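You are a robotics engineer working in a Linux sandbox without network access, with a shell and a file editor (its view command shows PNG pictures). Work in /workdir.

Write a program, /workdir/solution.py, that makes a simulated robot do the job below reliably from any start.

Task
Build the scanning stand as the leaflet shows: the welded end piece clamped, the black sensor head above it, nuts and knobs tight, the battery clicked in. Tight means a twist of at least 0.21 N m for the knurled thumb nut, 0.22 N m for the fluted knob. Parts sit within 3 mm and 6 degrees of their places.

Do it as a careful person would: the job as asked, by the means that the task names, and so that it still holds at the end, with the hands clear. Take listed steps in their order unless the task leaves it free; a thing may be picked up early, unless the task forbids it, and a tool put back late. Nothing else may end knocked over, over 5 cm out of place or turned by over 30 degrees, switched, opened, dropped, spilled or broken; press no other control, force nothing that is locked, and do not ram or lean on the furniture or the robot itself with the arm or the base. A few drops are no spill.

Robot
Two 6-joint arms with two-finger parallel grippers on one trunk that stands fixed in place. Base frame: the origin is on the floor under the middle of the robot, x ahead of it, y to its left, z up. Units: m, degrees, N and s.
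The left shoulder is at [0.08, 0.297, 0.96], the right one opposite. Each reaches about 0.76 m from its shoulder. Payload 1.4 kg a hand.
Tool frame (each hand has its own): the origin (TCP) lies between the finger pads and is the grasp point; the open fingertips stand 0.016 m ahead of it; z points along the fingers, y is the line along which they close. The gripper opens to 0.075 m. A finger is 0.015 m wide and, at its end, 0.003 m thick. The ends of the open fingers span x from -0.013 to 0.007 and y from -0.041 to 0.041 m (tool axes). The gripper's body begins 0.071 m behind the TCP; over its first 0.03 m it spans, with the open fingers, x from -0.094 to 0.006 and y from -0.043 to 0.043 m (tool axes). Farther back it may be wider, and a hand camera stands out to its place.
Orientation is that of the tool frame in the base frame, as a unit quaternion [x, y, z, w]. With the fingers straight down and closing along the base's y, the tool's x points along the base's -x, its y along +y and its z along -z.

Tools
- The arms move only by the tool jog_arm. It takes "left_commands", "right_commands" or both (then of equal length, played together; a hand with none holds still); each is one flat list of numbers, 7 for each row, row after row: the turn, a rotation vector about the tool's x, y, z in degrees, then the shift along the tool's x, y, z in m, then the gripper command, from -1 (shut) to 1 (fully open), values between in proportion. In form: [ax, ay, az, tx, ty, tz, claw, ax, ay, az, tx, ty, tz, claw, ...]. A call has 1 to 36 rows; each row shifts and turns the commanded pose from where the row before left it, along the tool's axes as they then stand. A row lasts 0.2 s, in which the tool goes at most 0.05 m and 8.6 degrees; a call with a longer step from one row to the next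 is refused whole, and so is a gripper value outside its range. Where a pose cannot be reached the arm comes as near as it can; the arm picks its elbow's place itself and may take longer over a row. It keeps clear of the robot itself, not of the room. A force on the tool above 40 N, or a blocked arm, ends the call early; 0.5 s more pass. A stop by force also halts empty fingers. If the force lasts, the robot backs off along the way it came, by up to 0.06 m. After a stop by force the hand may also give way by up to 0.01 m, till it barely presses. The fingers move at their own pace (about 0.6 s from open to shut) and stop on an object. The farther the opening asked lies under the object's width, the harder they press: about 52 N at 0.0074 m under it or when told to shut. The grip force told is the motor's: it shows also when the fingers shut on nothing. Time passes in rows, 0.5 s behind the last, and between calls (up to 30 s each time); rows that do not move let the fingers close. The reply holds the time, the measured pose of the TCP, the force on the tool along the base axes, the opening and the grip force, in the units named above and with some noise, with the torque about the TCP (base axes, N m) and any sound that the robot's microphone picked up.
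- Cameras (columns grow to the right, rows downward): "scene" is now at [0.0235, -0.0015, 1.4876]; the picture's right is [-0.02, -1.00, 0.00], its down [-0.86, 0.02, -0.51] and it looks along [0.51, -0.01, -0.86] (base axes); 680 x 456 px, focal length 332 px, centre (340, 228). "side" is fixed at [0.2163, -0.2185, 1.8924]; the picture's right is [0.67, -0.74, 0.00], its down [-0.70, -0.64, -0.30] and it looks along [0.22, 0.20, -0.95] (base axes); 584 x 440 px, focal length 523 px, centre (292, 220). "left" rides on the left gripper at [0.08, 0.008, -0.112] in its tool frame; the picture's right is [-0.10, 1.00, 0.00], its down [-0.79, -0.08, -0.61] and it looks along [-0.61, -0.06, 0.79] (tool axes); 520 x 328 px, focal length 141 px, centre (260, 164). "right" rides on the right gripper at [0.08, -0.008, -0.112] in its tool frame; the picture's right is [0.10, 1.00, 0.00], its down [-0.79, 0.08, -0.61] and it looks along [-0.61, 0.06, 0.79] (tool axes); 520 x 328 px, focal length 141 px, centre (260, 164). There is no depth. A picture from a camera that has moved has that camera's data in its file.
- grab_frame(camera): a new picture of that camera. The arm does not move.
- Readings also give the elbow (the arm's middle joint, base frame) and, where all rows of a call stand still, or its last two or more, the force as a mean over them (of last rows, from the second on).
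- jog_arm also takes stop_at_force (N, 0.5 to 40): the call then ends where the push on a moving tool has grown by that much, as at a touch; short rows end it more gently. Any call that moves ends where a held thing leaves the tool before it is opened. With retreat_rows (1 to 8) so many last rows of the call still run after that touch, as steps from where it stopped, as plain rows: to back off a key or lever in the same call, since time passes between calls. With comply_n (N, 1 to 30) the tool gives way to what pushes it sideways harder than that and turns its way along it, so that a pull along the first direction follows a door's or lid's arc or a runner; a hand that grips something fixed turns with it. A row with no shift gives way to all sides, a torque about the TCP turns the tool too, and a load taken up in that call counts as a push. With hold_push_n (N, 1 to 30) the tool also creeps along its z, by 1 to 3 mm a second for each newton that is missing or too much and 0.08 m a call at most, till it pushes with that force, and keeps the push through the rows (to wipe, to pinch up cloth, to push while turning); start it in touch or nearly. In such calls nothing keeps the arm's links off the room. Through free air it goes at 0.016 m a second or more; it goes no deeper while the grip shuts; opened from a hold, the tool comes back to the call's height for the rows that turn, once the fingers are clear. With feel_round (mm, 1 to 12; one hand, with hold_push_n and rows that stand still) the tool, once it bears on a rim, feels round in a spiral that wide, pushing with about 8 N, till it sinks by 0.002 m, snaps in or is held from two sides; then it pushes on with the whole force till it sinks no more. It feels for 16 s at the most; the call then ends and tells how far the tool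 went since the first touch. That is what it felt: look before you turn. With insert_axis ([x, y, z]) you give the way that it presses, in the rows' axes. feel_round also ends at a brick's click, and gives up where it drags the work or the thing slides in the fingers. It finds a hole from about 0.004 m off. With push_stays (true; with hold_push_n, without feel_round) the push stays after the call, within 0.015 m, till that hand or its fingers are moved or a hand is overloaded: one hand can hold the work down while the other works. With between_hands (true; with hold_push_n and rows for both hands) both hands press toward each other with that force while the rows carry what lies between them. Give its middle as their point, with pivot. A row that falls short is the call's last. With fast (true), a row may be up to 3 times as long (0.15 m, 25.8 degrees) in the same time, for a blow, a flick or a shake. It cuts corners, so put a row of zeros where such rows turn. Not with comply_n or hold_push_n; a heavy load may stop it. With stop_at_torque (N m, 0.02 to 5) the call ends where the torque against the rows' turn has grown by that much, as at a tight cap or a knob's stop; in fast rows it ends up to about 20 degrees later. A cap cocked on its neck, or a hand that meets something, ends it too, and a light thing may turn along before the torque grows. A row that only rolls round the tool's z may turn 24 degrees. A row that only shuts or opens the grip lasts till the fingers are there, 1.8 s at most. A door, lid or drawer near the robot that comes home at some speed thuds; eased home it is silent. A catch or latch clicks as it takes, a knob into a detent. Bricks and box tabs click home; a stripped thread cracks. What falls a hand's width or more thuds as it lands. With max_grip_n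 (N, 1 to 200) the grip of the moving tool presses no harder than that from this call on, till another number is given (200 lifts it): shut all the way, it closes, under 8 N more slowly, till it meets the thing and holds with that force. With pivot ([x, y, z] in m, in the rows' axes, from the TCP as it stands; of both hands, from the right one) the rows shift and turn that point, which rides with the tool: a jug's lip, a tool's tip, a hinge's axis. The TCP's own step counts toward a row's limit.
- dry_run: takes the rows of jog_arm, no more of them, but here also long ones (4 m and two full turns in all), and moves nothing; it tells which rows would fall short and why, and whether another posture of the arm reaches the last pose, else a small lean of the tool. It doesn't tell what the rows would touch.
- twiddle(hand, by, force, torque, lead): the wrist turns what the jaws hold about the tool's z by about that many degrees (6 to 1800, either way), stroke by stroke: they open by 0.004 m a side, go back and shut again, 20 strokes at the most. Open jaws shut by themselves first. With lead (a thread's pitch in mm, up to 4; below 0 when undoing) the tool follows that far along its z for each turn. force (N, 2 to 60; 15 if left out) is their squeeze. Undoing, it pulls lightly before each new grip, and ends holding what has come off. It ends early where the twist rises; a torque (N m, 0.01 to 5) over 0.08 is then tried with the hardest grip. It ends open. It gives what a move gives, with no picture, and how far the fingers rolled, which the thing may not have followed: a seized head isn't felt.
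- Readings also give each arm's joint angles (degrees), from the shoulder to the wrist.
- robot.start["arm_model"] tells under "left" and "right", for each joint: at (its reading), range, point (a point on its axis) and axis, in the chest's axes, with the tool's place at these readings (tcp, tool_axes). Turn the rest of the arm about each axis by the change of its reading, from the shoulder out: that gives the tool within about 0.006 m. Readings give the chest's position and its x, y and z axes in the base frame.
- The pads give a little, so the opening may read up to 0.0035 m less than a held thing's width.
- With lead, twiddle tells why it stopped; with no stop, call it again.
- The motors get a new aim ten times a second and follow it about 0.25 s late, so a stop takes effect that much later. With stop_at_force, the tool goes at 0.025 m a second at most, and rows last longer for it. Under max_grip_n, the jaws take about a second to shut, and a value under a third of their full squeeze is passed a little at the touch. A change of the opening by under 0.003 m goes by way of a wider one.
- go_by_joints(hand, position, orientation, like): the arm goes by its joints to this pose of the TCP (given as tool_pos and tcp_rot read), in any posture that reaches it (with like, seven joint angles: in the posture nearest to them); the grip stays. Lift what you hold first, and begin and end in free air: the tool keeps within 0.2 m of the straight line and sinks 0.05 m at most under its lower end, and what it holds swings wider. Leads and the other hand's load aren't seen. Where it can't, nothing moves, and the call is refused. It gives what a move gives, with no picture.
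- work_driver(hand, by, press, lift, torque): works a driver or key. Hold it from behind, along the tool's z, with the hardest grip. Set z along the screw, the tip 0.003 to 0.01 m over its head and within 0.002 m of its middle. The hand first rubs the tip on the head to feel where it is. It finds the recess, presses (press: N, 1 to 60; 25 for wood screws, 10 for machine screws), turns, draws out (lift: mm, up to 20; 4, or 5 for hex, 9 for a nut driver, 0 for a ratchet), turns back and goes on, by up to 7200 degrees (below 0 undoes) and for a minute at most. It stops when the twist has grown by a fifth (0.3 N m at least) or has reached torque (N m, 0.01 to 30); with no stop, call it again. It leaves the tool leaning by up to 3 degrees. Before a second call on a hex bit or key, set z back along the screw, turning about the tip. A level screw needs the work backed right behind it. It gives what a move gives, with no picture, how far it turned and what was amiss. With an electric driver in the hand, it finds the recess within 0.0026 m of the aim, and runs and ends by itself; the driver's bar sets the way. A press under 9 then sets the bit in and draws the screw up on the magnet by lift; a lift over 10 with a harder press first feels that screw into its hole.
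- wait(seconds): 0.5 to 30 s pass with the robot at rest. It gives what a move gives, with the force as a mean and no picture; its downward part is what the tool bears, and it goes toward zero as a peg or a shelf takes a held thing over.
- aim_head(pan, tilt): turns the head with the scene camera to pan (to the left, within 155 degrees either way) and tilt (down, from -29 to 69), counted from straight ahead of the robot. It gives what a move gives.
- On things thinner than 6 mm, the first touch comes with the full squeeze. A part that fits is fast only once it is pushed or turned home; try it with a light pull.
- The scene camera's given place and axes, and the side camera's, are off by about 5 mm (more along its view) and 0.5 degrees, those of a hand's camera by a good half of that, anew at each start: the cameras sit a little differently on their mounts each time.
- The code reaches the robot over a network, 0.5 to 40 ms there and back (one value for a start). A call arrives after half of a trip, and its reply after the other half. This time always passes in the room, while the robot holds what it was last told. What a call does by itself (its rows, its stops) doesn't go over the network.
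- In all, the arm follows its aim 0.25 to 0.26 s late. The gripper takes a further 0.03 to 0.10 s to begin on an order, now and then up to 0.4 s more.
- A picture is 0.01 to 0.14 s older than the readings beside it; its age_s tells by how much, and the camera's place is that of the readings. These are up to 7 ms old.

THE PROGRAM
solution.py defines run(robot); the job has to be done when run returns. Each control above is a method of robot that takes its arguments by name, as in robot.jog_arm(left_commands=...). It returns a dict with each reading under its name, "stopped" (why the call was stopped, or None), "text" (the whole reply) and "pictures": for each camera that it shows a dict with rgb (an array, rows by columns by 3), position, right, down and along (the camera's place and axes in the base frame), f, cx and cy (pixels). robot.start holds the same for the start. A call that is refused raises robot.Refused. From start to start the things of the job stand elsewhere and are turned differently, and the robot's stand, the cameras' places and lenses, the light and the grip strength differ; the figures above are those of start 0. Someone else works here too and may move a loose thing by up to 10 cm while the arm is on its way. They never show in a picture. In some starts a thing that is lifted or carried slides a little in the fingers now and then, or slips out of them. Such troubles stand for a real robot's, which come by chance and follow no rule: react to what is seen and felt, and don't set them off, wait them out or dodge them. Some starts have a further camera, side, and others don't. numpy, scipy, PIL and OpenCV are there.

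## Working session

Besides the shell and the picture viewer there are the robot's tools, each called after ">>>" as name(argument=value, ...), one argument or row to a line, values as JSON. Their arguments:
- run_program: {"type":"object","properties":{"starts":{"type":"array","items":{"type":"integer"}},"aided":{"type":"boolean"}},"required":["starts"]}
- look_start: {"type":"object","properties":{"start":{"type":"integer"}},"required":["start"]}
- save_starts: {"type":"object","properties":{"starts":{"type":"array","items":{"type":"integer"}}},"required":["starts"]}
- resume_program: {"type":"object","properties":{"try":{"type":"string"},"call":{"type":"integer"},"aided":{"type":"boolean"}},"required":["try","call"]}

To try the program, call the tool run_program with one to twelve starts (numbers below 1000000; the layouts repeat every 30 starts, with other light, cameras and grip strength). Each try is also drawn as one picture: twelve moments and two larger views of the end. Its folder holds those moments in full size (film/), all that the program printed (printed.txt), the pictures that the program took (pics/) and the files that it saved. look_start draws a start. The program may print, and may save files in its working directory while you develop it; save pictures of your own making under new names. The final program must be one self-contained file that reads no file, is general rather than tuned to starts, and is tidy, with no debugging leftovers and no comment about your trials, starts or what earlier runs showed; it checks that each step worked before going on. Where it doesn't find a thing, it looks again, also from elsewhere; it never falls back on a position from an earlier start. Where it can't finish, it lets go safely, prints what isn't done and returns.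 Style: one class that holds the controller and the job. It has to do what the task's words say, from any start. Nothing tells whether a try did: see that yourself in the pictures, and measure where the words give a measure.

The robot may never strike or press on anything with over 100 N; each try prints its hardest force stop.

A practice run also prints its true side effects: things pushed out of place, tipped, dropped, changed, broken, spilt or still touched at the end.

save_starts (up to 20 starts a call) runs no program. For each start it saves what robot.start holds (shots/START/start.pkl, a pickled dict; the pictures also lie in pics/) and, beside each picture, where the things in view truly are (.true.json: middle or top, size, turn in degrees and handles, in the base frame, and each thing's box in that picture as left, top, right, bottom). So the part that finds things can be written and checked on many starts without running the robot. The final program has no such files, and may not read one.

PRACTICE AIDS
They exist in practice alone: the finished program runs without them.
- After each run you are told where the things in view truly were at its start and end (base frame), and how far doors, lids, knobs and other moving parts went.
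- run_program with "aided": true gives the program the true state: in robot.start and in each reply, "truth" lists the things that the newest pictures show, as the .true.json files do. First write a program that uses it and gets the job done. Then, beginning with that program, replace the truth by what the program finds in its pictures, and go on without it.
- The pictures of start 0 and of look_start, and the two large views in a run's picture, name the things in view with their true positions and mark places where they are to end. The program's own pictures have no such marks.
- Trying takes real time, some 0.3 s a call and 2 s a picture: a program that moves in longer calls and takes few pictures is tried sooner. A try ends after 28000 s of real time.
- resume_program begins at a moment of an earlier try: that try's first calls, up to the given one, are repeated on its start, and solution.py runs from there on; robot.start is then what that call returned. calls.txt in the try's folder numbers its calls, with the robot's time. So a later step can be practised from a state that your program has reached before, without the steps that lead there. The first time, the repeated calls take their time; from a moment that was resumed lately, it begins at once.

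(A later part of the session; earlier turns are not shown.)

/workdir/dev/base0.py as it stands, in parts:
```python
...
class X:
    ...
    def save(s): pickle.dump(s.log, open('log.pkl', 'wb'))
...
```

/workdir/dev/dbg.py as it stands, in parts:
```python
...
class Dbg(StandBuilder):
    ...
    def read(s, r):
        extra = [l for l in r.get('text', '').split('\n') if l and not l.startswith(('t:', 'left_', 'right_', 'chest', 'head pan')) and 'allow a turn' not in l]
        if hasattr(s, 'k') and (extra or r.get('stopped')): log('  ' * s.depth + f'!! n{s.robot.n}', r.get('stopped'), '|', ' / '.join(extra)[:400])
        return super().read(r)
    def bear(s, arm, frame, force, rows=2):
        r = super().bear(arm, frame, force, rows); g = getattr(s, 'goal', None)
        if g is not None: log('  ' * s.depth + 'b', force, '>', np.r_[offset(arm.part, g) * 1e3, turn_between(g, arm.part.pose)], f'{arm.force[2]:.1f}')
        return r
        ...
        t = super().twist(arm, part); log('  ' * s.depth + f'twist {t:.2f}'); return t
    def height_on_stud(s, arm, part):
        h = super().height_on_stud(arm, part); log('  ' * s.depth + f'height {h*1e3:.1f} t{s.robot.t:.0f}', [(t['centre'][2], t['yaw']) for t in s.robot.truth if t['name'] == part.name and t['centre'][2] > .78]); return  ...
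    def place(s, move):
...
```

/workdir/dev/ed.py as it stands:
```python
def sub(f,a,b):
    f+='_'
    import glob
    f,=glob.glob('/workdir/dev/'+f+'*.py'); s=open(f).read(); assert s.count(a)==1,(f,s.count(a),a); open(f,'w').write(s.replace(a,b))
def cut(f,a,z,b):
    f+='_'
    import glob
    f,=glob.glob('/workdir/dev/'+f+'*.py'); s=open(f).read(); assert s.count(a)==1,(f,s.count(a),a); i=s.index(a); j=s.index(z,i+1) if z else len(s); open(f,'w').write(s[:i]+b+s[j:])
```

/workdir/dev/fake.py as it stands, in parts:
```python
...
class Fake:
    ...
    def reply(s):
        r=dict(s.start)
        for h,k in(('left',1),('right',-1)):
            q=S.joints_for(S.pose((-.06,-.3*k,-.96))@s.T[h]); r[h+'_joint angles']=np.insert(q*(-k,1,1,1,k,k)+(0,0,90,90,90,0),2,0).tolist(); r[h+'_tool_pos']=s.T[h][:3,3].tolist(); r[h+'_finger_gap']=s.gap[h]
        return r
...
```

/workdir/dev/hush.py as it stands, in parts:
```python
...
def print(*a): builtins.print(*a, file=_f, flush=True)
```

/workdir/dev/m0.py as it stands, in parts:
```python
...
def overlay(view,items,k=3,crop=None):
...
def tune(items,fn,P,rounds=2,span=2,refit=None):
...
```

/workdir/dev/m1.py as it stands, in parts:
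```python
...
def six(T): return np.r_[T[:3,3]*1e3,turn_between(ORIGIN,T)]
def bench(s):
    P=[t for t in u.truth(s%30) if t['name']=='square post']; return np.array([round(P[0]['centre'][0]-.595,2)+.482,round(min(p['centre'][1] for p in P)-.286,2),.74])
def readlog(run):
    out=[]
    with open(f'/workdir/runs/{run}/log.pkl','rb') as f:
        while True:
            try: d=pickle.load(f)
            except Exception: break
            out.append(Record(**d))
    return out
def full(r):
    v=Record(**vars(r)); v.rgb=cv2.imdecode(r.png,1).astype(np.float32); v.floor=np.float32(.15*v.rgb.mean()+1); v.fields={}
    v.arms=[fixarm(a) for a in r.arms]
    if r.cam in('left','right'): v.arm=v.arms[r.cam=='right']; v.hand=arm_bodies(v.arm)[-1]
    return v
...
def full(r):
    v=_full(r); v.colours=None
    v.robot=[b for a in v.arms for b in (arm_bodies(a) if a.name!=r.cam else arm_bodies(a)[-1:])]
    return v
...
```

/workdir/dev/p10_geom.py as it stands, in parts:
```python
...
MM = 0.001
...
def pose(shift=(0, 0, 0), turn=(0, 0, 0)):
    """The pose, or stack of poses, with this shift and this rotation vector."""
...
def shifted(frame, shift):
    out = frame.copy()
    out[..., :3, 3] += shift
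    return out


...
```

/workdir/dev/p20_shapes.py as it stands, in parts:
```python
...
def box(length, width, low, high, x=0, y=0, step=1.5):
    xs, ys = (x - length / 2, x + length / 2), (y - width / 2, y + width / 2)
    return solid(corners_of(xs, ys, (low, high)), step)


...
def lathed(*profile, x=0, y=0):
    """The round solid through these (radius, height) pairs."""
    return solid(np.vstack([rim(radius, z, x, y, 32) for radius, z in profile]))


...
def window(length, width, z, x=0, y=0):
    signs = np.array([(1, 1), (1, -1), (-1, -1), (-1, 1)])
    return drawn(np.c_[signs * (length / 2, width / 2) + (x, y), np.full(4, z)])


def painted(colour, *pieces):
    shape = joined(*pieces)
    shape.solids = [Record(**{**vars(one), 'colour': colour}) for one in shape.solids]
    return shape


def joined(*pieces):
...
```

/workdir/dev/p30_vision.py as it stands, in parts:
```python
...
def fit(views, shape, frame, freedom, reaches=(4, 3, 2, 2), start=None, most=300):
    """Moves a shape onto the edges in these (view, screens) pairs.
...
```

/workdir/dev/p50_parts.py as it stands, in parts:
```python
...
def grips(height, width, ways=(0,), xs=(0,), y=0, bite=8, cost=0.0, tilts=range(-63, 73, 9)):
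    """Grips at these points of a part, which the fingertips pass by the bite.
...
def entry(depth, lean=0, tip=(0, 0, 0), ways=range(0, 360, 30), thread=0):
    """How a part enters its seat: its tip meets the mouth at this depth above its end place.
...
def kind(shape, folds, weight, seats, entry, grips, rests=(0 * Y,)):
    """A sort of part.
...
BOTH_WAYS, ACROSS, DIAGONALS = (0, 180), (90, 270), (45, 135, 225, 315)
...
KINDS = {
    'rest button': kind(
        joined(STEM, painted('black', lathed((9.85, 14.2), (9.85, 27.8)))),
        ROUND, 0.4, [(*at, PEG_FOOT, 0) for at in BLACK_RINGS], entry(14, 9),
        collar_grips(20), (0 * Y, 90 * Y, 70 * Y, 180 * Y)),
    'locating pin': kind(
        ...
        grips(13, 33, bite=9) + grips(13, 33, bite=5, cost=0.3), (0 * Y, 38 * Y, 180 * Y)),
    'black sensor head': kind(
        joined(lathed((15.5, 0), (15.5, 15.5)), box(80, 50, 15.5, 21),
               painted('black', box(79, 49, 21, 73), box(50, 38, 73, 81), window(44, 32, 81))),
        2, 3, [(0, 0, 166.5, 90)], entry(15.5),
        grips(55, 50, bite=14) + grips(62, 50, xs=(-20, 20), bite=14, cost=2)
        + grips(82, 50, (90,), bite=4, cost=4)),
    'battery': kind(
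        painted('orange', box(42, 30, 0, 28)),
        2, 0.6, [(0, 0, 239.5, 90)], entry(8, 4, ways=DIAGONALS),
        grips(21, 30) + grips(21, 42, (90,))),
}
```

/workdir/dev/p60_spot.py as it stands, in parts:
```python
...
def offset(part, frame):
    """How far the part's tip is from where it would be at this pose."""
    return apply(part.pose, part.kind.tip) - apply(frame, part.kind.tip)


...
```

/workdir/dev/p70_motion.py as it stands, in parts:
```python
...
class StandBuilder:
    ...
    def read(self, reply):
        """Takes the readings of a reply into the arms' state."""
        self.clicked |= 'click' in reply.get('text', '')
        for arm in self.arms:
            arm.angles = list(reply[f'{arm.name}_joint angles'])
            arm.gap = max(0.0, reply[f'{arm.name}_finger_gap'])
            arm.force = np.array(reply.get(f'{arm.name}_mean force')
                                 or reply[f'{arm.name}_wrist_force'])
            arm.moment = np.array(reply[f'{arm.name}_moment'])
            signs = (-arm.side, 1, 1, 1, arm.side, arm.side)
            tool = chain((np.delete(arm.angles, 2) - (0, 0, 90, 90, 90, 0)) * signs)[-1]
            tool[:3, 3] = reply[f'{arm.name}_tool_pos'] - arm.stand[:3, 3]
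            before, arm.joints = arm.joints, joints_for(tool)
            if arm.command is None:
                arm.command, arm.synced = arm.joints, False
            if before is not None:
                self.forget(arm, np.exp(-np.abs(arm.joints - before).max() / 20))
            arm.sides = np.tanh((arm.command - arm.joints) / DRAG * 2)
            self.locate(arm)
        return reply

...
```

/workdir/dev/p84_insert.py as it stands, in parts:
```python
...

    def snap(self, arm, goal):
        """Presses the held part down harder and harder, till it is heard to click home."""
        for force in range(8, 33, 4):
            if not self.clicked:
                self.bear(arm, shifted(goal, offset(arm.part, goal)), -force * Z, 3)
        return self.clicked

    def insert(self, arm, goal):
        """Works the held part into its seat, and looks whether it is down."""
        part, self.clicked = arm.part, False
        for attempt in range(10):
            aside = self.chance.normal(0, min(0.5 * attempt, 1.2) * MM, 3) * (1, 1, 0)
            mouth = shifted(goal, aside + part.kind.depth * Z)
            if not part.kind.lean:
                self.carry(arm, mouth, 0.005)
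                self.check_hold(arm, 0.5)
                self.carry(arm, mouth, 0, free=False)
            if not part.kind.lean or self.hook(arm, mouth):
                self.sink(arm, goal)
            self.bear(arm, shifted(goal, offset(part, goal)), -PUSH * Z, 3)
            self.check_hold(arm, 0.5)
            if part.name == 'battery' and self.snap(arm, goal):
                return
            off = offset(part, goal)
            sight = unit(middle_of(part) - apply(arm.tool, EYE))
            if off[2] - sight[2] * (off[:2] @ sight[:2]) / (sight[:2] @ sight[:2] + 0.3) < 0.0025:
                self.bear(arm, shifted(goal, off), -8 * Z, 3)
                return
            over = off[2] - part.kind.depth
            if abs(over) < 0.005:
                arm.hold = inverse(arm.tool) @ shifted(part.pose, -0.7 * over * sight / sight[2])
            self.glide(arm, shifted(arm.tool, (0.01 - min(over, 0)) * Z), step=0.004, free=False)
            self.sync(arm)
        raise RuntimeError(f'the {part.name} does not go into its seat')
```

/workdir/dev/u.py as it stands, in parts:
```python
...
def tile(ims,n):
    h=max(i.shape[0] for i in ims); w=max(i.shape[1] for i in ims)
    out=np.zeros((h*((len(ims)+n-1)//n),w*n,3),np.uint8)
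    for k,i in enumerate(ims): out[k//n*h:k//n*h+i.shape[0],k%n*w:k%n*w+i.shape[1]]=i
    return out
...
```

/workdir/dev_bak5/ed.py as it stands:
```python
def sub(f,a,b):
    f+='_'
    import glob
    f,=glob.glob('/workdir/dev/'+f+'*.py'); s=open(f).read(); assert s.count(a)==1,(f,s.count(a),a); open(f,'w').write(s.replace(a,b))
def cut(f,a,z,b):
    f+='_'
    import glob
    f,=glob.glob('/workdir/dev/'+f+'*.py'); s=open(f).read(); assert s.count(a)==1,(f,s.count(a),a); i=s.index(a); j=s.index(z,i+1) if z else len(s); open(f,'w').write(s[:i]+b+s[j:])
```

```bash
cd /workdir; cat > dev/lg.sh <<'E'
# lg.sh RUN from to [exclude]
sed -n "/$2/,/$3/p" /workdir/runs/$1/out.txt | grep -v "${4:-^$}" | grep -v "weight\|inspect ->\|plan ->" | sed 's/\.0\b//g; s/\([^ ]\)  */\1 /g; s/\[ /[/g; s/-0\([] ]\)/0\1/g' | cut -c1-${W:-170}
E
grep CHECKP runs/028_start1/out.txt | tail -1; grep CHECKP runs/028_start27/out.txt | tail -1; sh dev/lg.sh 028_start9 "fit_part.*post 1" "CHECKP" "look#\| b \[" | head -40;  sh dev/lg.sh 028_start12 "fit_part.*post 1" "CHECKP" "look#\| b \[" | head -12; grep -B12 -A12 RAISED runs/028_start15/out.txt | grep -v "look#\| b \[\|weight\|plan ->" | sed 's/\.0\b//g; s/\([^ ]\)  */\1 /g' | cut -c1-170
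```

```text
CHECKPOINT 385 real 516 cpu 46
CHECKPOINT 257 real 403 cpu 63
fit_part n94 t173 square post 1
  inspect n94 t173 square post
    measured square post [113.5 349.6 4 0 -0.1 -0.2] 2.8 true-mine [-0.4 0.4 -0.5] yaw -90
  plan n100 t186 square post target[0 148 22 0 0 0] seat 1
  pick n100 t186 square post left grip[-0.8 0 99.4 0 144 0] -> [0 148 22 0 0 0] seat 1 q[-20.7 35.8 0.5 -69.6 11.4 17]
    RAISED pick RuntimeError('the left arm does not reach so far') 
recover n101 t187 
CHECKPOINT 105 real 183 cpu 31
fit_part n105 t192 square post 1
  inspect n105 t192 square post
    measured square post [112.3 350.1 3.8 0.2 0 -0.4] 2.4 true-mine [0.6 0.2 -0.3] yaw -90
  plan n111 t198 square post target[0 148 22 0 0 0] seat 1
  pick n111 t198 square post left grip[-0.8 0 99.4 0 144 0] -> [0 148 22 0 0 0] seat 1 q[-20.7 35.7 0.6 -69.7 11.5 17]
    RAISED pick RuntimeError('the left arm does not reach so far') 
recover n112 t200 
CHECKPOINT 115 real 202 cpu 32
fit_part n108 t183 square post 1
  inspect n108 t183 square post
    measured square post [112.9 349.9 3.2 0.2 0 -0.6] 2.7 true-mine [0.2 0.5 0.3] yaw -90
  plan n114 t194 square post target[0 148 22 0 0 0] seat 1
  pick n114 t194 square post left grip[-0.9 0 99.5 0 153 0] -> [0 148 22 0 0 0] seat 1 q[-7.4 23 16.5 -65.8 3.4 6.4]
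    RAISED pick RuntimeError('the left arm does not reach so far') 
recover n115 t196 
CHECKPOINT 119 real 202 cpu 30
fit_part n119 t201 square post 1
  inspect n119 t201 square post
    measured square post [112.6 349.9 3.6 0.1 -0.1 -0.7] 2.8 true-mine [0.5 0.2 -0.1] yaw -90
  plan n125 t207 square post target[0 148 22 0 0 0] seat 1
    hold found 0.76/191 amt [-0.1 0.1 -0.3 -0.2 -0] > [ 0.5 -2.2 -5.3 0.2 -0.3 -0.3] -0.2
  release n302 t438 left
    !! n304 None | left hand out of reach, approached as far as the arm can: row 1 (row 1: the arm can't take that pose from this posture; short by 0 m and 4 degrees)
    RAISED release RuntimeError('the left arm does not reach so far') 
recover n304 t441 
CHECKPOINT 308 real 417 cpu 42
fit_part n308 t446 black sensor head 0
  inspect n308 t446 black sensor head
    measured black sensor head [ 1.1 -3.3 161.3 -0.8 0.6 91.7] 0 true-mine [-0 2.7 -1.8] yaw 91
    inspect -> black sensor head
  plan n314 t456 black sensor head target[ 0.5 -0.5 166.5 0 0 90.3] seat 0
  pick n314 t456 black sensor head left grip[ 0.7 0 57.1 -0 -135 -0] -> [ 0.5 -0.5 166.5 0 0 90.3] seat 0 q[-12.5 54.8 -42.2 -24 -43.8 106.7]
    track -> found 0.90/206 amt [ 0.1 1.4 -0.8 0.1 0.1 -0.2]
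    track -> found 0.80/211 amt [ 0.1 0.1 -0 0.4 0.5 -0.1]
  place n324 t476 gap 49.6 force [-3.7 0 -6] hold err [ 0.5 -0 -0.9 -0 -0.2 -0]
  hold found 0.84/187 amt [ 0 -0.5 -0.5 -0.2 -0.3] > [0.8 2 4.1 0.4 1.4 0.5] -6
  RAISED fit_part LookupError('the left arm finds no free way') 
recover n326 t477 
  put_down n326 t477 left
    place n326 t477 gap 49.6 force [-9.6 -0.4 -7.3] hold err [ 0.5 -0.2 -0.9 -0.3 -0.5 -0.2]
    hold found 0.84/186 amt [-0 0.1 -0.1 -0 -0.2] > [186.4 181.6 172.3 0.7 1.6 23.4] -7.3
    RAISED put_down LookupError('the left arm finds no free way') 
  put_down n328 t478 left
    place n328 t478 gap 49.6 force [-4.8 0.1 -6.1] hold err [ 0.5 -0.2 -0.9 -0.4 -0.5 -0.3]
    hold found 0.85/186 amt [ 0 0.1 -0.1 0 -0.2] > [186.4 181.5 172.7 0.7 1.6 23.4] -6.1
    RAISED put_down LookupError('the left arm finds no free way') 
  put_down n330 t479 left
    place n330 t479 gap 49.6 force [-4.5 0 -5.6] hold err [ 0.5 -0.2 -0.9 -0.5 -0.5 -0.4]
    hold found 0.85/187 amt [-0 0 -0.1 0 -0.1] > [186.4 181.5 172.8 0.7 1.7 23.4] -5.6
    RAISED put_down LookupError('the left arm finds no free way') 
  let_go n332 t481 left
    !! n333 stopped in row 2 (left hand): the force on the tool changed by as much as was asked; the commanded pose now lies on the row's line, as far along as the tool g
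    release n333 t482 left
      RAISED release RuntimeError('the left arm does not reach so far') 
CHECKPOINT 338 real 453 cpu 46
fit_part n338 t487 battery 0
  inspect n338 t487 battery
    RAISED park LookupError('the left arm finds no free way') 
recover n339 t487 
CHECKPOINT 342 real 456 cpu 47
fit_part n342 t491 battery 0
  inspect n342 t491 battery
    measured battery [ -4.6 -258.2 0 2.7 -1.3 21.6] 2.6 
    inspect -> battery
  plan n350 t506 battery target[ 0.5 -0.5 239.5 0 0 90.3] seat 0
  pick n350 t506 battery right grip[ -0 -2.2 28.7 -122.6 122.6 9.6] -> [-155 -150 -0 -0 -0 -90] seat None q[ 29.7 39.4 12.8 -59.5 -4.2 -30]
--
  release n506 t727 left
    !! n507 None | stops so far: 3
    !! n508 None | stops so far: 3
    !! n509 None | stops so far: 3
  confirm n509 t730 left fluted knob
    sitting fluted knob True score 1.37 found 1.00/66 [-0.2 -1.2 2.7 0 -0.1 -0] 
  screw n510 t730 fluted knob [ -0.3 147.5 182 0 0 0.3]
    !! n511 None | stops so far: 3
    !! n512 None | stops so far: 3
    !! n513 None | stops so far: 3
    RAISED screw TypeError('Dbg.height_on_stud() takes 3 positional arguments but 4 were given') Traceback (most recent call last):
  File "solution.py", line 2161, in call
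    try: out = getattr(StandBuilder, name)(s, *a, **k)
               ~~~~~~~~~~~~~~~~~~~~~~~~~~~^^^^^^^^^^^^
  File "solution.py", line 1835, in screw
    heights.append(self.height_on_stud(arm, part, seat))
                   ~~~~~~~~~~~~~~~~~~~^^^^^^^^^^^^^^^^^
TypeError: Dbg.height_on_stud() takes 3 positional arguments but 4 were given

Traceback (most recent call last):
  File "solution.py", line 2189, in run
    for st in [('square post',0),('square post',1),('sensor bridge',0),('black sensor head',0),('battery',0),('fluted knob',k%2)]: s.persist(s.fit_part,*st,tries=2)
                                                                                                                                   ~~~~~~~~~^^^^^^^^^^^^^^^^^^^^^^^^
```

```bash
cd /workdir; sed -i 's/def height_on_stud(s, arm, part):/def height_on_stud(s, arm, part, seat):/; s/super().height_on_stud(arm, part)/super().height_on_stud(arm, part, seat)/; s/'"'chest', 'head pan'"'/'"'chest', 'head pan', 'stops so far'"'/' dev/dbg.py; W=140 sh dev/lg.sh 028_start1 "fit_part.*head" "OVER" " b \[\|^ *plan\|stops so" | awk '/fit_part/{n++} n!=2'
```

```text
fit_part n206 t312 black sensor head 0
  inspect n206 t312 black sensor head
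    look#45 r
    look#46 r [-0.1 -0.3 -0.1 0 0 -0.1]
    measured black sensor head [26.7 -293.4 1.3 -2.1 -2.6 130.7] 2.5 true-mine [-2 -0.7 -1.7] yaw 130
  pick n212 t322 black sensor head right grip[-2.1 0 55.7 0 135 0] -> [0.4 0.1 166.5 0 0 90.2] seat 0 q[26.8 40.8 -30.5 -34.4 39.7 54.3]
    look#47 r
    track -> found 0.71/211 amt [0.3 -1 -0.9 -0.8 0.8 0.4]
    look#48 r
    track -> found 0.77/192 amt [0.4 -0.8 0.8 -0.4 1.4 0.5]
  place n220 t334 gap 50 force [-0.7 -0.1 -6.5] hold err [0.4 0 -0.5 0 0 0]
  look#49 r
  hold found 0.76/202 amt [0.5 1.2 1.3 0.9 -0.1] > [18.4 -298.1 -149.1 -1.3 2.5 -137.6] -6.5
  look#50 r [-0.2 -1 -0.8 -0.1 0.2 0.1]
  hold found 0.82/200 amt [0 0 0.7 0 -0.1] > [-2.7 -5.5 19 -1.2 0.9 -0.8] -2.6
  insert n224 t343 right [0.4 0.1 166.5 0 0 90.2]
    look#51 r [0.1 0 0.1 0 0 -0.1]
    hold found 0.85/199 amt [0.1 0 0.2 0.2 0.1] > [-1 -3 18.5 -0.7 0.3 -0.2] -3
    sink n227 t345 right [0.4 0.1 166.5 0 0 90.2]
    look#52 r [0.2 -1.4 0.1 -0.1 0 0]
    hold found 0.89/105 amt [0.3 -0.6 0 1.4 -0.5] > [-0.3 -2.5 -7.1 -1.8 0.1 0] 1.5
  release n233 t351 right
  confirm n236 t354 right black sensor head
    look#53 r [-1 0.1 0.4 0.1 -0.1 0.2]
    look#54 r [-0.6 0.6 0.7 0.1 0.1 0.2]
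    sitting black sensor head False score 0.73 found 0.65/381 [3.6 0 -0.7 0.1 -3.1 -0.3] true-mine [-0.4 -0.1 -7] yaw -90
    RAISED confirm RuntimeError('the black sensor head does not sit in its place') 
recover n242 t365 
CHECKPOINT 245 real 347 cpu 39
fit_part n334 t471 battery 0
  inspect n334 t471 battery
    look#69 r [-0.7 0.4 -0.4 0.1 -0.1 0]
    look#70 r [-0.4 -0.2 -1.1 -0.1 0.1 0]
    measured battery [136.2 -114.6 0.9 2.4 -0.3 160] 2.8 
  pick n340 t485 battery right grip[0 -6.4 25.9 -100.8 100.8 41.8] -> [0.4 0.1 239.5 0 0 -89.8] seat 0 q[42.5 30.5 -22.1 -44.2 -27.9 -33.3]
    look#71 r [-0.2 0.1 0.4 0 -0.1 0.1]
    track -> found 0.79/141 amt [-0.3 -1.1 0.9 0.2 -0.2 0.9]
    look#72 r [-0.2 -0.1 0.2 -0.1 0 0]
    track -> found 0.84/134 amt [0 -0.2 -0.6 0.2 0.1 0.1]
  place n348 t499 gap 43.8 force [-2.3 0.5 -2.7] hold err [-0.1 0 -0.7 0 0.1 0]
  look#73 r [-0.4 0 -0.4 0 -0.1 0.1]
  hold found 0.87/87 amt [-0.1 -0.2 -0.2 0.7 0] > [136.9 -118.2 -220.7 0.4 2 72] -2.7
  look#74 r [-1.3 1.2 0.2 0 -0.1 0.2]
  hold found 0.93/87 amt [0.1 0 0.3 1 -0.4] > [-4.5 2.9 23.3 0.2 2.1 0.4] 2.2
  insert n353 t510 right [0.4 0.1 239.5 0 0 -89.8]
    hook n353 t510 right [0.4 0.1 247.5 0 0 -89.8]
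      look#75 r [0.1 0.4 0.3 0 -0.2 -0.2]
      hold found 0.88/56 amt [-0.3 0 0.1 0 -0.1] > [1.2 -1.3 8 -3.4 -2.6 0] -1.8
      hook -> True
    sink n358 t514 right [0.4 0.1 239.5 0 0 -89.8]
    look#76 r [-1 0.4 0.4 -0.1 -0.3 -0.2]
    hold found 0.82/49 amt [0 -0.2 0 0 -0.1] > [-2.3 0.2 1.7 0.6 -0.3 0.5] -0.2
    snap n371 t528 right [0.4 0.1 239.5 0 0 -89.8]
      !! n374 None | heard: snap
      snap -> False
  release n380 t538 right
  confirm n383 t541 right battery
    look#77 r [-1 1.4 -0.3 0 0.1 0.2]
    sitting battery True score 0.71 found 0.64/96 [-0.6 0.7 1.2 -0.3 -2.8 -0.1] 
CHECKPOINT 385 real 516 cpu 46
fit_part n385 t542 fluted knob 1
  inspect n385 t542 fluted knob
    look#78 r
    look#79 r
    measured fluted knob [163 -292.3 2.1 0.3 6.5 -0.4] 3 
  pick n391 t556 fluted knob right grip[-5.7 0 17.2 0 135 0] -> [0 148.1 189 0 0 45.2] seat 1 q[47.1 50.1 -39.6 -55.1 -1 -1.9]
    look#80 r
    track -> found 0.81/116 amt [-1.2 -0.2 -0.5 0.1 -0.5 0]
    look#81 r
    track -> found 0.59/113 amt [0.4 0.7 -0.4 0.1 -0.1 0]
  place n400 t568 gap 32.4 force [1.2 -0.6 -2.4] hold err [-0.4 0 0 0 -0.1 0]
  look#82 r
  hold found 0.71/89 amt [-0.3 -0.2 0.1 -1 0] > [162.1 -440.1 -171.5 -2.3 3.9 -45.4] -2.4
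  look#83 r [-0.1 0 0 -0.3 -0.3 -0.2]
  hold found 0.76/86 amt [-0.2 0 0 -0.3 0] > [-2.6 2.2 19.5 0.2 -0.8 0] 1.5
  insert n404 t577 right [0 148.1 189 0 0 45.2]
    hook n404 t577 right [0 148.1 195 0 0 45.2]
      look#84 r [-0.6 0.1 0.7 0.1 -0.3 -0.1]
      hold found 0.77/87 amt [0 0.1 0 -0.3 0] > [1.4 -2.8 15.8 8.2 1.3 -0.1] 1.7
      hook -> True
    sink n418 t591 right [0 148.1 189 0 0 45.2]
    look#85 r [-0.9 -0.3 -0.6 0 -0.2 -0.1]
    hold found 0.80/85 amt [0.6 0.1 0 -0.4 0] > [-1.2 -0.5 1.8 0.8 -0.2 0.3] 0.6
  release n433 t608 right
  confirm n436 t613 right fluted knob
    look#86 r [-1.5 -1.3 -0.1 0 -0.1 -0.1]
    sitting fluted knob True score 1.31 found 0.88/115 [0.3 0.8 1.6 1.4 -0.6 0] 
  screw n437 t613 fluted knob [0 148.1 182 0 0 0.2]
    RAISED screw TypeError('Dbg.height_on_stud() takes 3 positional arguments but 4 were given') Traceback (most recent call last):
  File "solution.py", line 2161, in call
    try: out = getattr(StandBuilder, name)(s, *a, **k)
               ~~~~~~~~~~~~~~~~~~~~~~~~~~~^^^^^^^^^^^^
  File "solution.py", line 1835, in screw
    heights.append(self.height_on_stud(arm, part, seat))
                   ~~~~~~~~~~~~~~~~~~~^^^^^^^^^^^^^^^^^
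TypeError: Dbg.height_on_stud() takes 3 positional arguments but 4 were given

Traceback (most recent call last):
  File "solution.py", line 2189, in run
    for st in [('square post',0),('square post',1),('sensor bridge',0),('black sensor head',0),('battery',0),('fluted knob',k%2)]: s.persist
                                                                                                                                   ~~~~~~~~~
  File "solution.py", line 2022, in persist
    step(*details)
    ~~~~^^^^^^^^^^
  File "solution.py", line 2180, in capped
    s.checkpoint(); fit_part(*a)
                    ~~~~~~~~^^^^
  File "solution.py", line 2161, in call
    try: out = getattr(StandBuilder, name)(s, *a, **k)
               ~~~~~~~~~~~~~~~~~~~~~~~~~~~^^^^^^^^^^^^
  File "solution.py", line 2048, in fit_part
    return self.screw(part, seat) if kind.thread else None
           ~~~~~~~~~~^^^^^^^^^^^^
  File "solution.py", line 2161, in call
    try: out = getattr(StandBuilder, name)(s, *a, **k)
               ~~~~~~~~~~~~~~~~~~~~~~~~~~~^^^^^^^^^^^^
  File "solution.py", line 1835, in screw
    heights.append(self.height_on_stud(arm, part, seat))
                   ~~~~~~~~~~~~~~~~~~~^^^^^^^^^^^^^^^^^
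TypeError: Dbg.height_on_stud() takes 3 positional arguments but 4 were given
```

```bash
cd /workdir/dev; sed -i 's/ | grep -v "weight/ | sed "\/^Traceback\/,\\$d" | grep -v "^  File\\|^ *[~^][~^]\\|weight/' lg.sh; sh lg.sh 028_start1 "hook n353" "release n380" "look#" | cut -c1-70 | tr -s ' ' | paste - - ; sh lg.sh 028_start15 "  snap n" "release" | tr -s ' '; cat > an35.py <<'E'
exec(open('m1.py').read())
L=readlog('028_start1')
def fn(r,z0,pl,pw,z1,l,w,z2,wl,ww,il,iw): return joined(lathed((r,0),(r,z0)),box(pl,pw,z0,z1),box(l,w,z1,z2),box(wl,ww,z2,80),window(il,iw,80))
P=dict(r=16,z0=22,pl=80,pw=50,z1=26,l=79.5,w=49.5,z2=71.5,wl=50.5,ww=38.5,il=45,iw=33)
items=[]
for k in (45,46,47,48,53,54,55,56,57,58):
    v=full(L[k]); t=[t for t in L[k].truth if 'head' in t['name']][0]; F=pose(t['centre']-bench(1)-.04*Z,t['yaw']*Z)
    b=fit([(v,v.robot)],fn(**P),F,np.diag([2*MM,2*MM,1*MM,.3,.3,.5]),(5,4,3,2,2)); print(six(b.pose)-six(F),b.found); items.append((v,b.pose,v.robot+([(KINDS['sensor bridge'].shape,KINDS['sensor bridge'].seats[0])] if k>50 else [])))
print(t)
P=tune(items,fn,P,3,1.5,np.diag([1*MM,1*MM,.5*MM,.2,.2,.2]))
u.save('a',u.tile([overlay(v,[(fn(**P),F,s)],5,(F[:3,3]+.05*Z,200)) for v,F,s in items[:6]],3))
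E
OMP_NUM_THREADS=1 python3 an35.py
```

```text
 hook n353 t510 right [0.4 0.1 247.5 0 0 -89.8]	 hold found 0.88/56 amt [-0.3 0 0.1 0 -0.1] > [1.2 -1.3 8 -3.4 -2
 b [0 0 -2.5] > [-1.8 -1.5 2.9 -3.4 -1.7 0.4] 0.5	 hook -> True
 sink n358 t514 right [0.4 0.1 239.5 0 0 -89.8]	 b [0 0 -3.5] > [0.3 -1.1 2.2 -0.7 -0.7 -0.4] 5.9
 b [-0.5 0.5 -3.5] > [-0.8 0.8 1.9 -0.2 -0.4 0] 2.1	 b [1.4 -0.2 -3.5] > [0.3 -1.3 2.3 -0.1 -0.5 -0.6] 2.1
 b [-1.3 1.6 -3.5] > [-0.7 2.3 2 0.5 0 1.1] 6.2	 b [0.3 -2.8 -3.5] > [-0.6 -4.1 1.6 -0.8 -0.1 0.2] -1.7
 b [0.3 3 -3.5] > [-0.7 2.1 2.2 1.4 0.1 -0.9] 4.1	 b [0.8 -2.9 -3.5] > [0.5 -11.3 2.6 -1.8 -0.2 -3.4] 1
 b [0.1 3 -3.5] > [0.8 1.7 2.4 1.9 -0.1 -2] 2.2	 b [0.4 -3 -3.5] > [1.9 -4.9 2.4 -0.7 -0.2 -0.8] 3.9
 b [-1.6 2.6 -3.5] > [1.1 2.2 2 1.1 0.1 2.7] 5.1	 b [-1.9 -2.4 -3.5] > [-3 -4 1.8 -0.7 0.8 1.4] -0.6
 b [0 0 -2.5] > [-1.4 0 1.3 0.7 0 0.7] -0.2	 hold found 0.82/49 amt [0 -0.2 0 0 -0.1] > [-2.3 0.2 1.7 0.6 -0.3 
 snap n371 t528 right [0.4 0.1 239.5 0 0 -89.8]	 b [0 0 -8] > [-3.3 0.5 0.9 0.6 0.3 0.1] 5.5
 b [0 0 -12] > [-3.5 -0.1 -1.1 0.3 0.6 0.2] 7.4	 !! n374 None | heard: snap
 b [0 0 -16] > [-10.5 1.5 -7.9 -0.2 1.8 0.8] 13.4	 b [0 0 -20] > [-12.3 0.3 -10.4 -0.4 1.2 0.5] 17.8
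 b [0 0 -24] > [-14.6 -0.2 -14.7 -0.7 1.2 0.8] 23.1	 b [0 0 -28] > [-15 -1.4 -18.5 -0.9 1.1 0.8] 29.4
 !! n378 stopped in row 3 (right hand): the arm was blocked; the 	 b [0 0 -32] > [-7.7 1 -4.9 0.3 -2.2 0.4] 5.3
 snap -> False	 !! n379 None | stops so far: 1
 !! n380 None | stops so far: 1	 b [0 0 -8] > [-9.4 1.8 -5.6 0.4 -0.2 0] 3.7
 release n380 t538 right	
 snap n409 t583 left [0.5 -0.5 239.5 0 0 -89.7]
 b [0 0 -8] > [-2.3 2.3 -5.9 0.6 -0.2 -0.1] 11.3
 b [0 0 -12] > [-3.5 3 -7 0.8 0.1 -0.1] 13.5
 b [0 0 -16] > [-4.9 4.5 -8.1 1 0.2 -0.3] 17.9
 b [0 0 -20] > [-6.9 5.9 -11.2 1.4 0.5 -0.3] 21.4
 !! n414 stopped in row 3 (left hand): the arm was blocked; the commanded pose is now the measured one | stops so far: 1 / stopped in row 3 (left hand): the arm was 
 b [0 0 -24] > [-1.7 2.9 -5.5 0.2 -1.6 -0.1] 2.4
 !! n415 None | stops so far: 1
 !! n416 stopped in row 6 (left hand): the arm was blocked; the commanded pose is now the measured one | stops so far: 2 / stopped in row 6 (left hand): the arm was 
 b [0 0 -28] > [-0.9 2.8 -5.5 0.3 -1 -0.1] 4.2
 !! n417 None | stops so far: 2
 !! n418 stopped in row 6 (left hand): the arm was blocked; the commanded pose is now the measured one | stops so far: 3 / stopped in row 6 (left hand): the arm was 
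 b [0 0 -32] > [0.8 2.7 -5.3 0.3 -1.2 0] 4.4
 snap -> False
 !! n419 None | stops so far: 3
 !! n420 None | stops so far: 3
 b [0 0 -8] > [-1.8 1.5 -6.3 0.3 -0.3 -0.3] 4.8
 release n420 t597 left
[ 0.98 -0.55  0.82  0.06  0.06  0.45] 0.6970954356846473
[ 0.17  3.18 -1.00 -0.07  0.02  0.34] 0.7148936170212766
[ 0.74 -0.67  1.02  0.00  0.07  0.19] 0.582089552238806
[-3.85  4.45  1.67  0.02 -0.14 -0.06] 0.6030150753768844
[-0.30  1.04 -0.61 -0.10  0.38  0.20] 0.8723404255319149
[ 0.10 -0.39  0.66 -0.26  0.43 -0.02] 0.7027027027027027
[ 0.10 -0.52  0.59 -0.31  0.42  0.24] 0.730593607305936
[ 0.17  3.36 -0.81  0.15  0.26  0.07] 0.8564814814814815
[ 0.13  1.66  0.37  0.05 -0.16  0.27] 0.8872549019607843
[-0.21 -0.84  0.88 -0.19 -0.07 -0.15] 0.7213930348258707
{'name': 'black sensor head', 'centre': [0.482, 0.0, 0.94], 'size': [0.08, 0.05, 0.081], 'yaw': -90.0, 'tilt': 0, 'foot_top_z': [0.9, 0.981]}
{'r': 13.75, 'z0': 21.81, 'pl': 79.53, 'pw': 47.0, 'z1': 26.47, 'l': 78.38, 'w': 49.5, 'z2': 71.97, 'wl': 51.25, 'ww': 39.62, 'il': 45.38, 'iw': 33.0}
```

View /workdir/v/a.png

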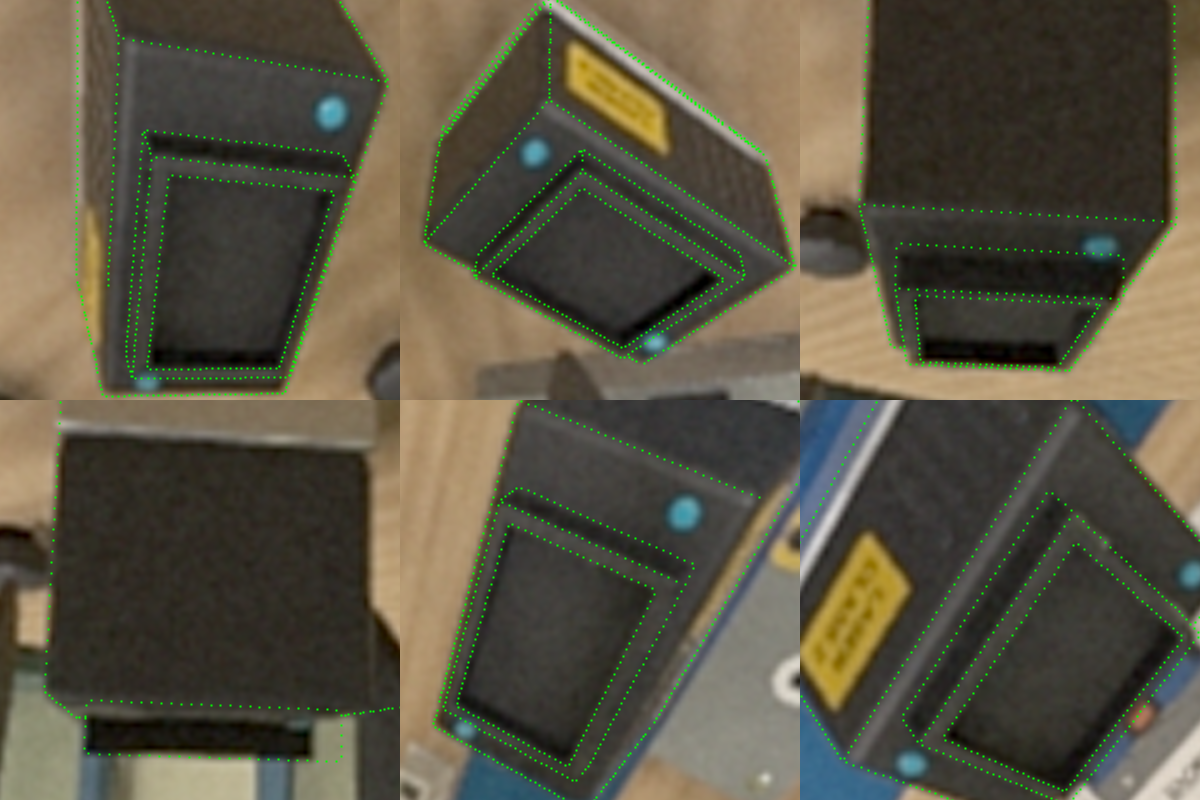

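```bash
cd /workdir/dev; grep -h -o "heard: [a-z ,]*" ../runs/028*/out.txt | sort | uniq -c; grep -n heard ../runs/028_start15/out.txt; W=100 sh lg.sh 028_start15 "insert n39" "snap n" "look#\|stops so" | tr -s ' ';  W=100 sh lg.sh 028_start15 "release n420" "CHECK" "stops so"; cat > an35.py <<'E'
exec(open('m1.py').read())
def fn(l,w,h): return joined(box(l,w,0,h))
P=dict(l=43.5,w=31.5,h=28); items=[]
L=readlog('028_start1')
for k in (69,70,71,72):
    v=full(L[k]); F=[p[1] for p in L[max(k,71)].parts if p[0]=='battery'][0]
    b=fit([(v,v.robot)],fn(**P),F,np.diag([2*MM,2*MM,1*MM,2,2,.5]),(5,4,3,2,2)); print(six(b.pose),b.found); items.append((v,b.pose,v.robot))
ims=[overlay(v,[(fn(**P),F,s)],6,(F[:3,3]+.014*Z,200)) for v,F,s in items[1:3]]
for run,ks in (('028_start1',(76,77)),('028_start15',eval(sys.argv[1]))):
  L=readlog(run)
  for k in ks: v=full(L[k]); F=pose((0,0,.232),90*Z); ims.append(overlay(v,[(fn(**P),F,v.robot)],4,(F[:3,3]+.014*Z,200)))
u.save('a',u.tile(ims,3))
E
k=$(grep -A1 "confirm.*battery" ../runs/028_start15/out.txt | grep -o "look#[0-9]*" | tr -dc 0-9); OMP_NUM_THREADS=1 python3 an35.py "($k-1,$k)"
```

```text
      2 heard: snap
      3 heard: thud
      1 heard: thud, thud
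384:      !! n407 None | heard: snap
 insert n390 t564 left [0.5 -0.5 239.5 0 0 -89.7]
 hook n390 t564 left [0.5 -0.5 247.5 0 0 -89.7]
 hold found 0.80/87 amt [0 0 0.1 0.1 -0.1] > [2.3 -1.8 15 -2.9 -2.7 -0.1] 2.1
 b [0 0 -2.5] > [-2 1.4 3.2 -2.2 -1.4 -0.2] 2.9
 hook -> True
 sink n395 t568 left [0.5 -0.5 239.5 0 0 -89.7]
 b [0 0 -3.5] > [-3.5 2 2.2 -1 0.1 -0.2] -1.2
 b [0 0 -3.5] > [-3.5 1.7 2.5 -1 0.2 -0.3] 1.1
 b [0.6 -0.4 -3.5] > [-3.6 0.8 2.4 -0.9 0.2 -0.4] 0.4
 b [1.3 -0.4 -3.5] > [-2.1 0.8 2.8 -0.9 0 -0.1] 2.6
 b [2.1 -0.3 -3.5] > [0.1 1.4 0.9 -0.7 -0.2 0.7] -0.6
 b [0 0 -3.5] > [0.5 2.7 0.7 -0.5 0 0.6] 3.8
 b [-0.2 -0.7 -3.5] > [-1.3 -0.2 0.5 -0.5 0 0.3] 3.1
 b [1.3 0.5 -3.5] > [0.6 2.4 0.6 -0.4 0 0.6] -0.3
 b [-0.2 -2.1 -3.5] > [-0.4 -1 0.2 -0.7 0 -0.2] 3.4
 b [0.1 2.8 -3.5] > [0.9 4.8 0.6 1 -0.3 -1] 5.7
 b [-0.6 -2.9 -3.5] > [-0.2 -1.6 0.2 -0.6 -0.1 -1.5] 2.2
 !! n407 None | heard: snap
 b [1.1 2.8 -3.5] > [-0.7 5.8 -4.8 0.9 0.7 2.3] -2.2
 b [0 0 -2.5] > [-1.9 2.6 -5.4 0.6 0.1 0] 3.8
 hold found 0.90/40 amt [0.1 0 0.1 0 0] > [-1.3 2.5 -5.1 0.4 0.1 0.3] 3.8
 snap n409 t583 left [0.5 -0.5 239.5 0 0 -89.7]
  release n420 t597 left
    b [0 0 0] > [-1.7 0.4 -5.6 0.2 -0.7 -0.3] -2
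  confirm n423 t600 left battery
    look#83 l [0.4 0.4 0.1 0 0 0.2]
    sitting battery True score 0.43 found 0.53/97 [-0.4 -0.1 0.4 0.5 0.6 0.8] 
CHECKPOINT 425 real 551 cpu 52
[ 137.05 -112.95   -0.24    3.59    1.07  -19.83] 0.8466257668711656
[ 137.09 -114.51   -0.01   -0.14   -0.77  -20.38] 0.9117647058823529
[ 137.64 -112.38    0.23    3.51   -0.24  -19.87] 0.8639455782312925
[ 136.73 -114.13    0.59    0.60    0.79  -18.19] 0.8913043478260869
```

View /workdir/v/a.png

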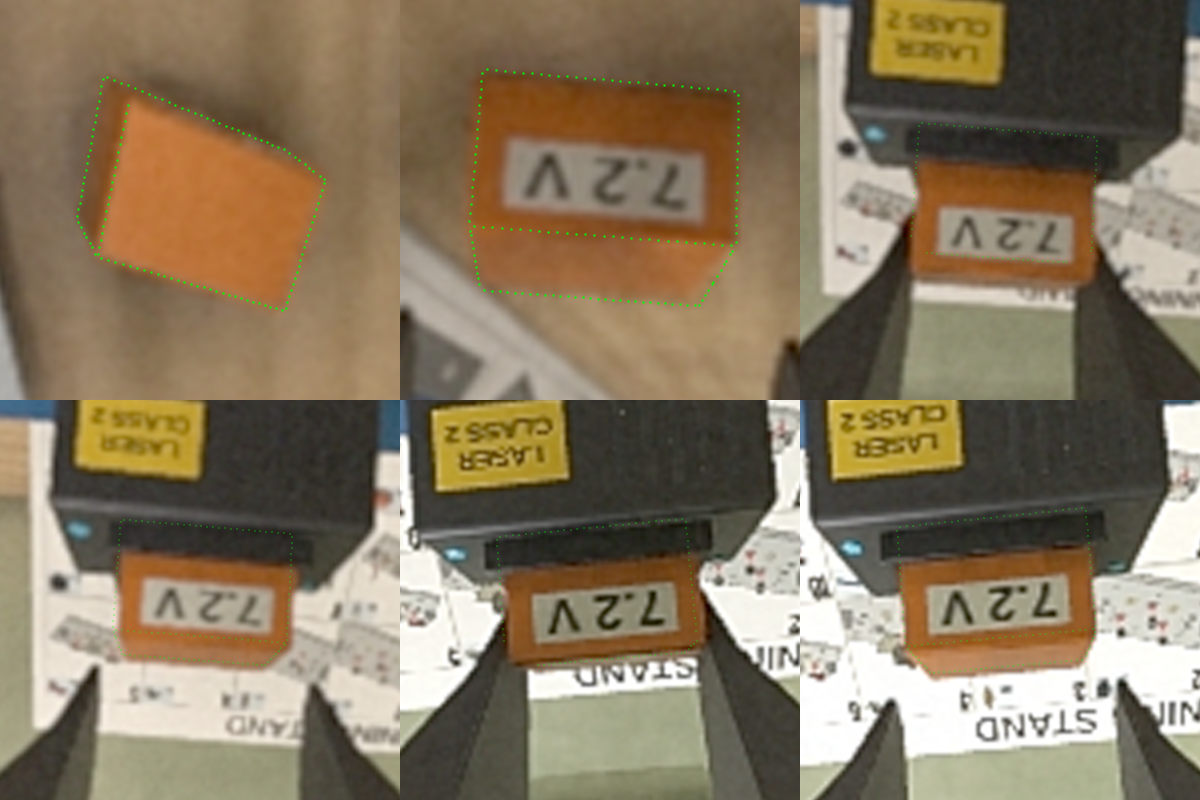

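```bash
cd /workdir/dev; cat > /tmp/e.py <<'E'
from ed import *
cut('p50',"    'black sensor head': kind(",None,'''    'black sensor head': kind(
        joined(lathed((15, 0), (15, 22)), box(80, 50, 22, 26),
               painted('black', box(79, 49.5, 26, 72), box(51.2, 39.4, 72, 80.5),
                       window(45.2, 33, 80.5))),
        2, 3, [(0, 0, 160, 90)], entry(22),
        grips(55, 50, bite=14) + grips(65, 50, bite=9, cost=0.5)
        + grips(62, 50, xs=(-20, 20), bite=14, cost=2) + grips(82, 51, (90,), bite=4, cost=4)),
    'battery': kind(
        painted('orange', box(43.6, 31.6, 0, 28)),
        2, 0.6, [(0, 0, 234.5, 90)], entry(6, 5, ways=DIAGONALS),
        grips(21, 32) + grips(21, 44, (90,))),
}


''')
sub('p70',"self.clicked |= 'click' in reply.get('text', '')","self.clicked |= 'snap' in reply.get('text', '').partition('heard')[2]")
cut('p84','    def snap(self, arm, goal):','    def insert(','''    def snap(self, arm, goal):
        """Presses the held part down harder and harder, till it is heard to click home."""
        frame = shifted(goal, offset(arm.part, goal))
        for force in (8, 12, 16, 20, 24):
            if not self.clicked:
                self.bear(arm, frame, -force * Z, 3)
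        self.bear(arm, frame, 0 * Z)
        return self.clicked

''')
E
PYTHONPATH=. python3 /tmp/e.py; W=120 sh lg.sh 028_start27 "fit_part.*piece" "recover" "stops so" | tr -s ' ' | awk '/sink/{n++} n<2 || /hold/' | head -64
```

```text
fit_part n257 t402 welded end piece 0
 inspect n257 t402 welded end piece
 look#60 r [-0.1 0.2 0 0.1 0.1 0]
 look#61 r [0.1 0.4 0.1 0 0 0]
 measured welded end piece [-120 -269.6 0.3 0.6 1.6 107.8] 2.3 true-mine [-0.4 -0.7 -0.6] yaw 108
 plan n265 t415 welded end piece target[0 0 36 0 0 -90] seat 0
 pick n265 t415 welded end piece right grip[1.6 9.5 31.8 -179.4 0 14.1] -> [0 0 36 0 0 -90] seat 0 q[26.1 56.5 -30.2 -3
 look#62 r [-0.6 0 -0.3 0.2 0.3 0.2]
 track -> found 0.78/279 amt [0.1 -0.4 0.4 0.6 0.4 0.1]
 look#63 r [0.2 0.5 -0.4 -0.1 0.1 0]
 track -> found 0.76/276 amt [0.1 0.1 -0.8 0.5 -0.3 -0.1]
 place n273 t425 gap 43.7 force [-0.3 -0.1 -5.4] hold err [-0.3 0 -0.2 0 0 0]
 look#64 r [-0.4 -0.7 0.2 0.1 0 0]
 hold found 0.70/246 amt [0 -0.8 -0.3 0.5 -0.8] > [-64.3 -262.3 -10.6 -1.1 1.2 -161.6] -5.4
 look#65 r [0.4 -0.8 -0.2 0.3 0 -0.1]
 hold found 0.65/243 amt [1.4 -0.8 -1.1 -1.3 0.9] > [1.7 2.9 27.9 3.3 0.3 -0.5] -1.6
 insert n277 t432 right [0 0 36 0 0 -90]
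 look#66 r [-0.1 0.6 -0.3 0.1 0 0.1]
 hold found 0.64/238 amt [0.2 -0.1 -0.1 -0.3 0.4] > [-0.4 0.8 16.6 0.4 0.2 -0.4] -3.9
 sink n280 t435 right [0 0 36 0 0 -90]
 b [0 0 -3.5] > [-0.9 -2.8 4.5 0.2 0.2 -0.1] -3
 b [0 0 -3.5] > [-0.8 -2 4.2 0.2 0.1 0] 3.9
 b [0.1 0.7 -3.5] > [-1.1 -1.4 4 0.3 0.1 0.1] 2
 b [0.8 1.2 -3.5] > [-1.4 -0.2 3.7 0.2 0.1 0.2] 0.4
 b [1.9 0.9 -3.5] > [-0.2 -0.6 3.8 0.3 0 0] 3.1
 b [2.1 -1.9 -3.5] > [0.2 -1.7 4.1 0 -0.3 -0.7] 2.6
 b [-2.4 1.8 -3.5] > [-2.4 -0.3 4.1 0.3 0.4 -0.7] 1.7
 b [3 0 -3.5] > [0 0.1 4.3 0.2 -0.5 0.7] 4.1
 b [1.8 -2.4 -3.5] > [0.3 -2.7 4.2 -0.1 -0.3 1] 0.5
 b [0.4 3 -3.5] > [-0.8 0.5 4.1 0.5 0 0.6] -0.2
 b [3 0.1 -3.5] > [0.8 -0.7 3.9 0.1 -0.2 -0.4] 0.7
 b [-1.8 2.4 -3.5] > [-1.8 0.5 4.5 0.2 0.3 -0.6] 1.6
 b [0 0 -2.5] > [-0.1 -2.1 4.4 0.1 0.1 -0.5] 0.7
 look#67 r [-0.6 1.5 -0.5 0.1 0.1 0.1]
 hold found 0.64/233 amt [0 0 -0.2 0.1 0] > [-0.8 -0.6 4 0 0.3 -0.4] 0.7
 look#68 r [0.3 -0.6 0.2 0 0.1 -0.1]
 hold found 0.66/239 amt [0.1 0 0 0.2 0] > [1.2 -1 16.7 -0.1 -0.2 0.2] -2.6
 hold found 0.66/232 amt [0 0.2 0 -0.1 0] > [-1.1 -1.3 3.8 -0.1 -0.1 0.7] -0.3
 hold found 0.64/239 amt [-0.1 -0.3 0.1 -0.2 -0.2] > [-1.3 -0.1 18 0.2 0.1 0.2] -3.5
 hold found 0.66/233 amt [0.1 0 -0.3 0.1 0.3] > [-1 -0.9 3.9 0 0.3 0] 2.2
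 hold found 0.65/239 amt [0 0.1 -0.1 0 0.1] > [1.4 0.1 16.7 0 -0.2 -0.3] -3.5
 hold found 0.63/231 amt [0 -0.1 0 0.1 0] > [-0.9 -1 3.8 -0.2 0 0.3] -0.3
 hold found 0.69/239 amt [-0.1 -0.1 -0.1 -0.2 0] > [-0.4 -0.7 21 0 0.2 0.2] -3.2
 hold found 0.64/231 amt [0 0.1 0.2 0 -0.2] > [-0.9 -0.6 3.9 0.1 0.1 0] 3.3
 hold found 0.65/239 amt [0 0 -0.1 -0.2 0] > [2.1 -3.5 18.5 0.2 0 -0.3] -3.9
 hold found 0.63/230 amt [0.1 0 0 0.1 -0.1] > [-0.2 -0.9 3.8 0.1 0.2 0] 1
 hold found 0.67/239 amt [-0.1 -0.1 0.1 -0.1 0.1] > [0.8 -0.6 18.6 0.1 0 0] -3.5
 hold found 0.68/231 amt [0.1 -0.1 0 0.1 0] > [-1 -1 3.8 0.1 0.1 0.7] 2.2
 hold found 0.67/237 amt [-0.3 0 -0.1 -0.2 0.1] > [-1 -0.4 18.5 0.1 0 0.3] -2.9
 hold found 0.69/227 amt [0 0.1 0.1 0.1 0.1] > [-0.5 -0.5 3.9 0.2 0.2 0.1] 1.1
 hold found 0.69/236 amt [-0.1 -0.1 0 0 0] > [0.7 0.4 19.4 0.3 0 0.1] -3.8
 hold found 0.64/231 amt [0.1 0.1 -0.1 0.2 0.1] > [-0.9 -0.8 4.1 -0.1 0.2 0.3] 0.8
 hold found 0.67/236 amt [0 -0.2 -0.1 -0.3 -0.2] > [-0.8 -0.5 15.8 0.3 0 0.1] -3.9
 hold found 0.63/231 amt [0.1 -0.2 -0.2 0.2 0.2] > [-1.3 -0.7 3.8 -0.1 0.3 0.1] 0.7
```

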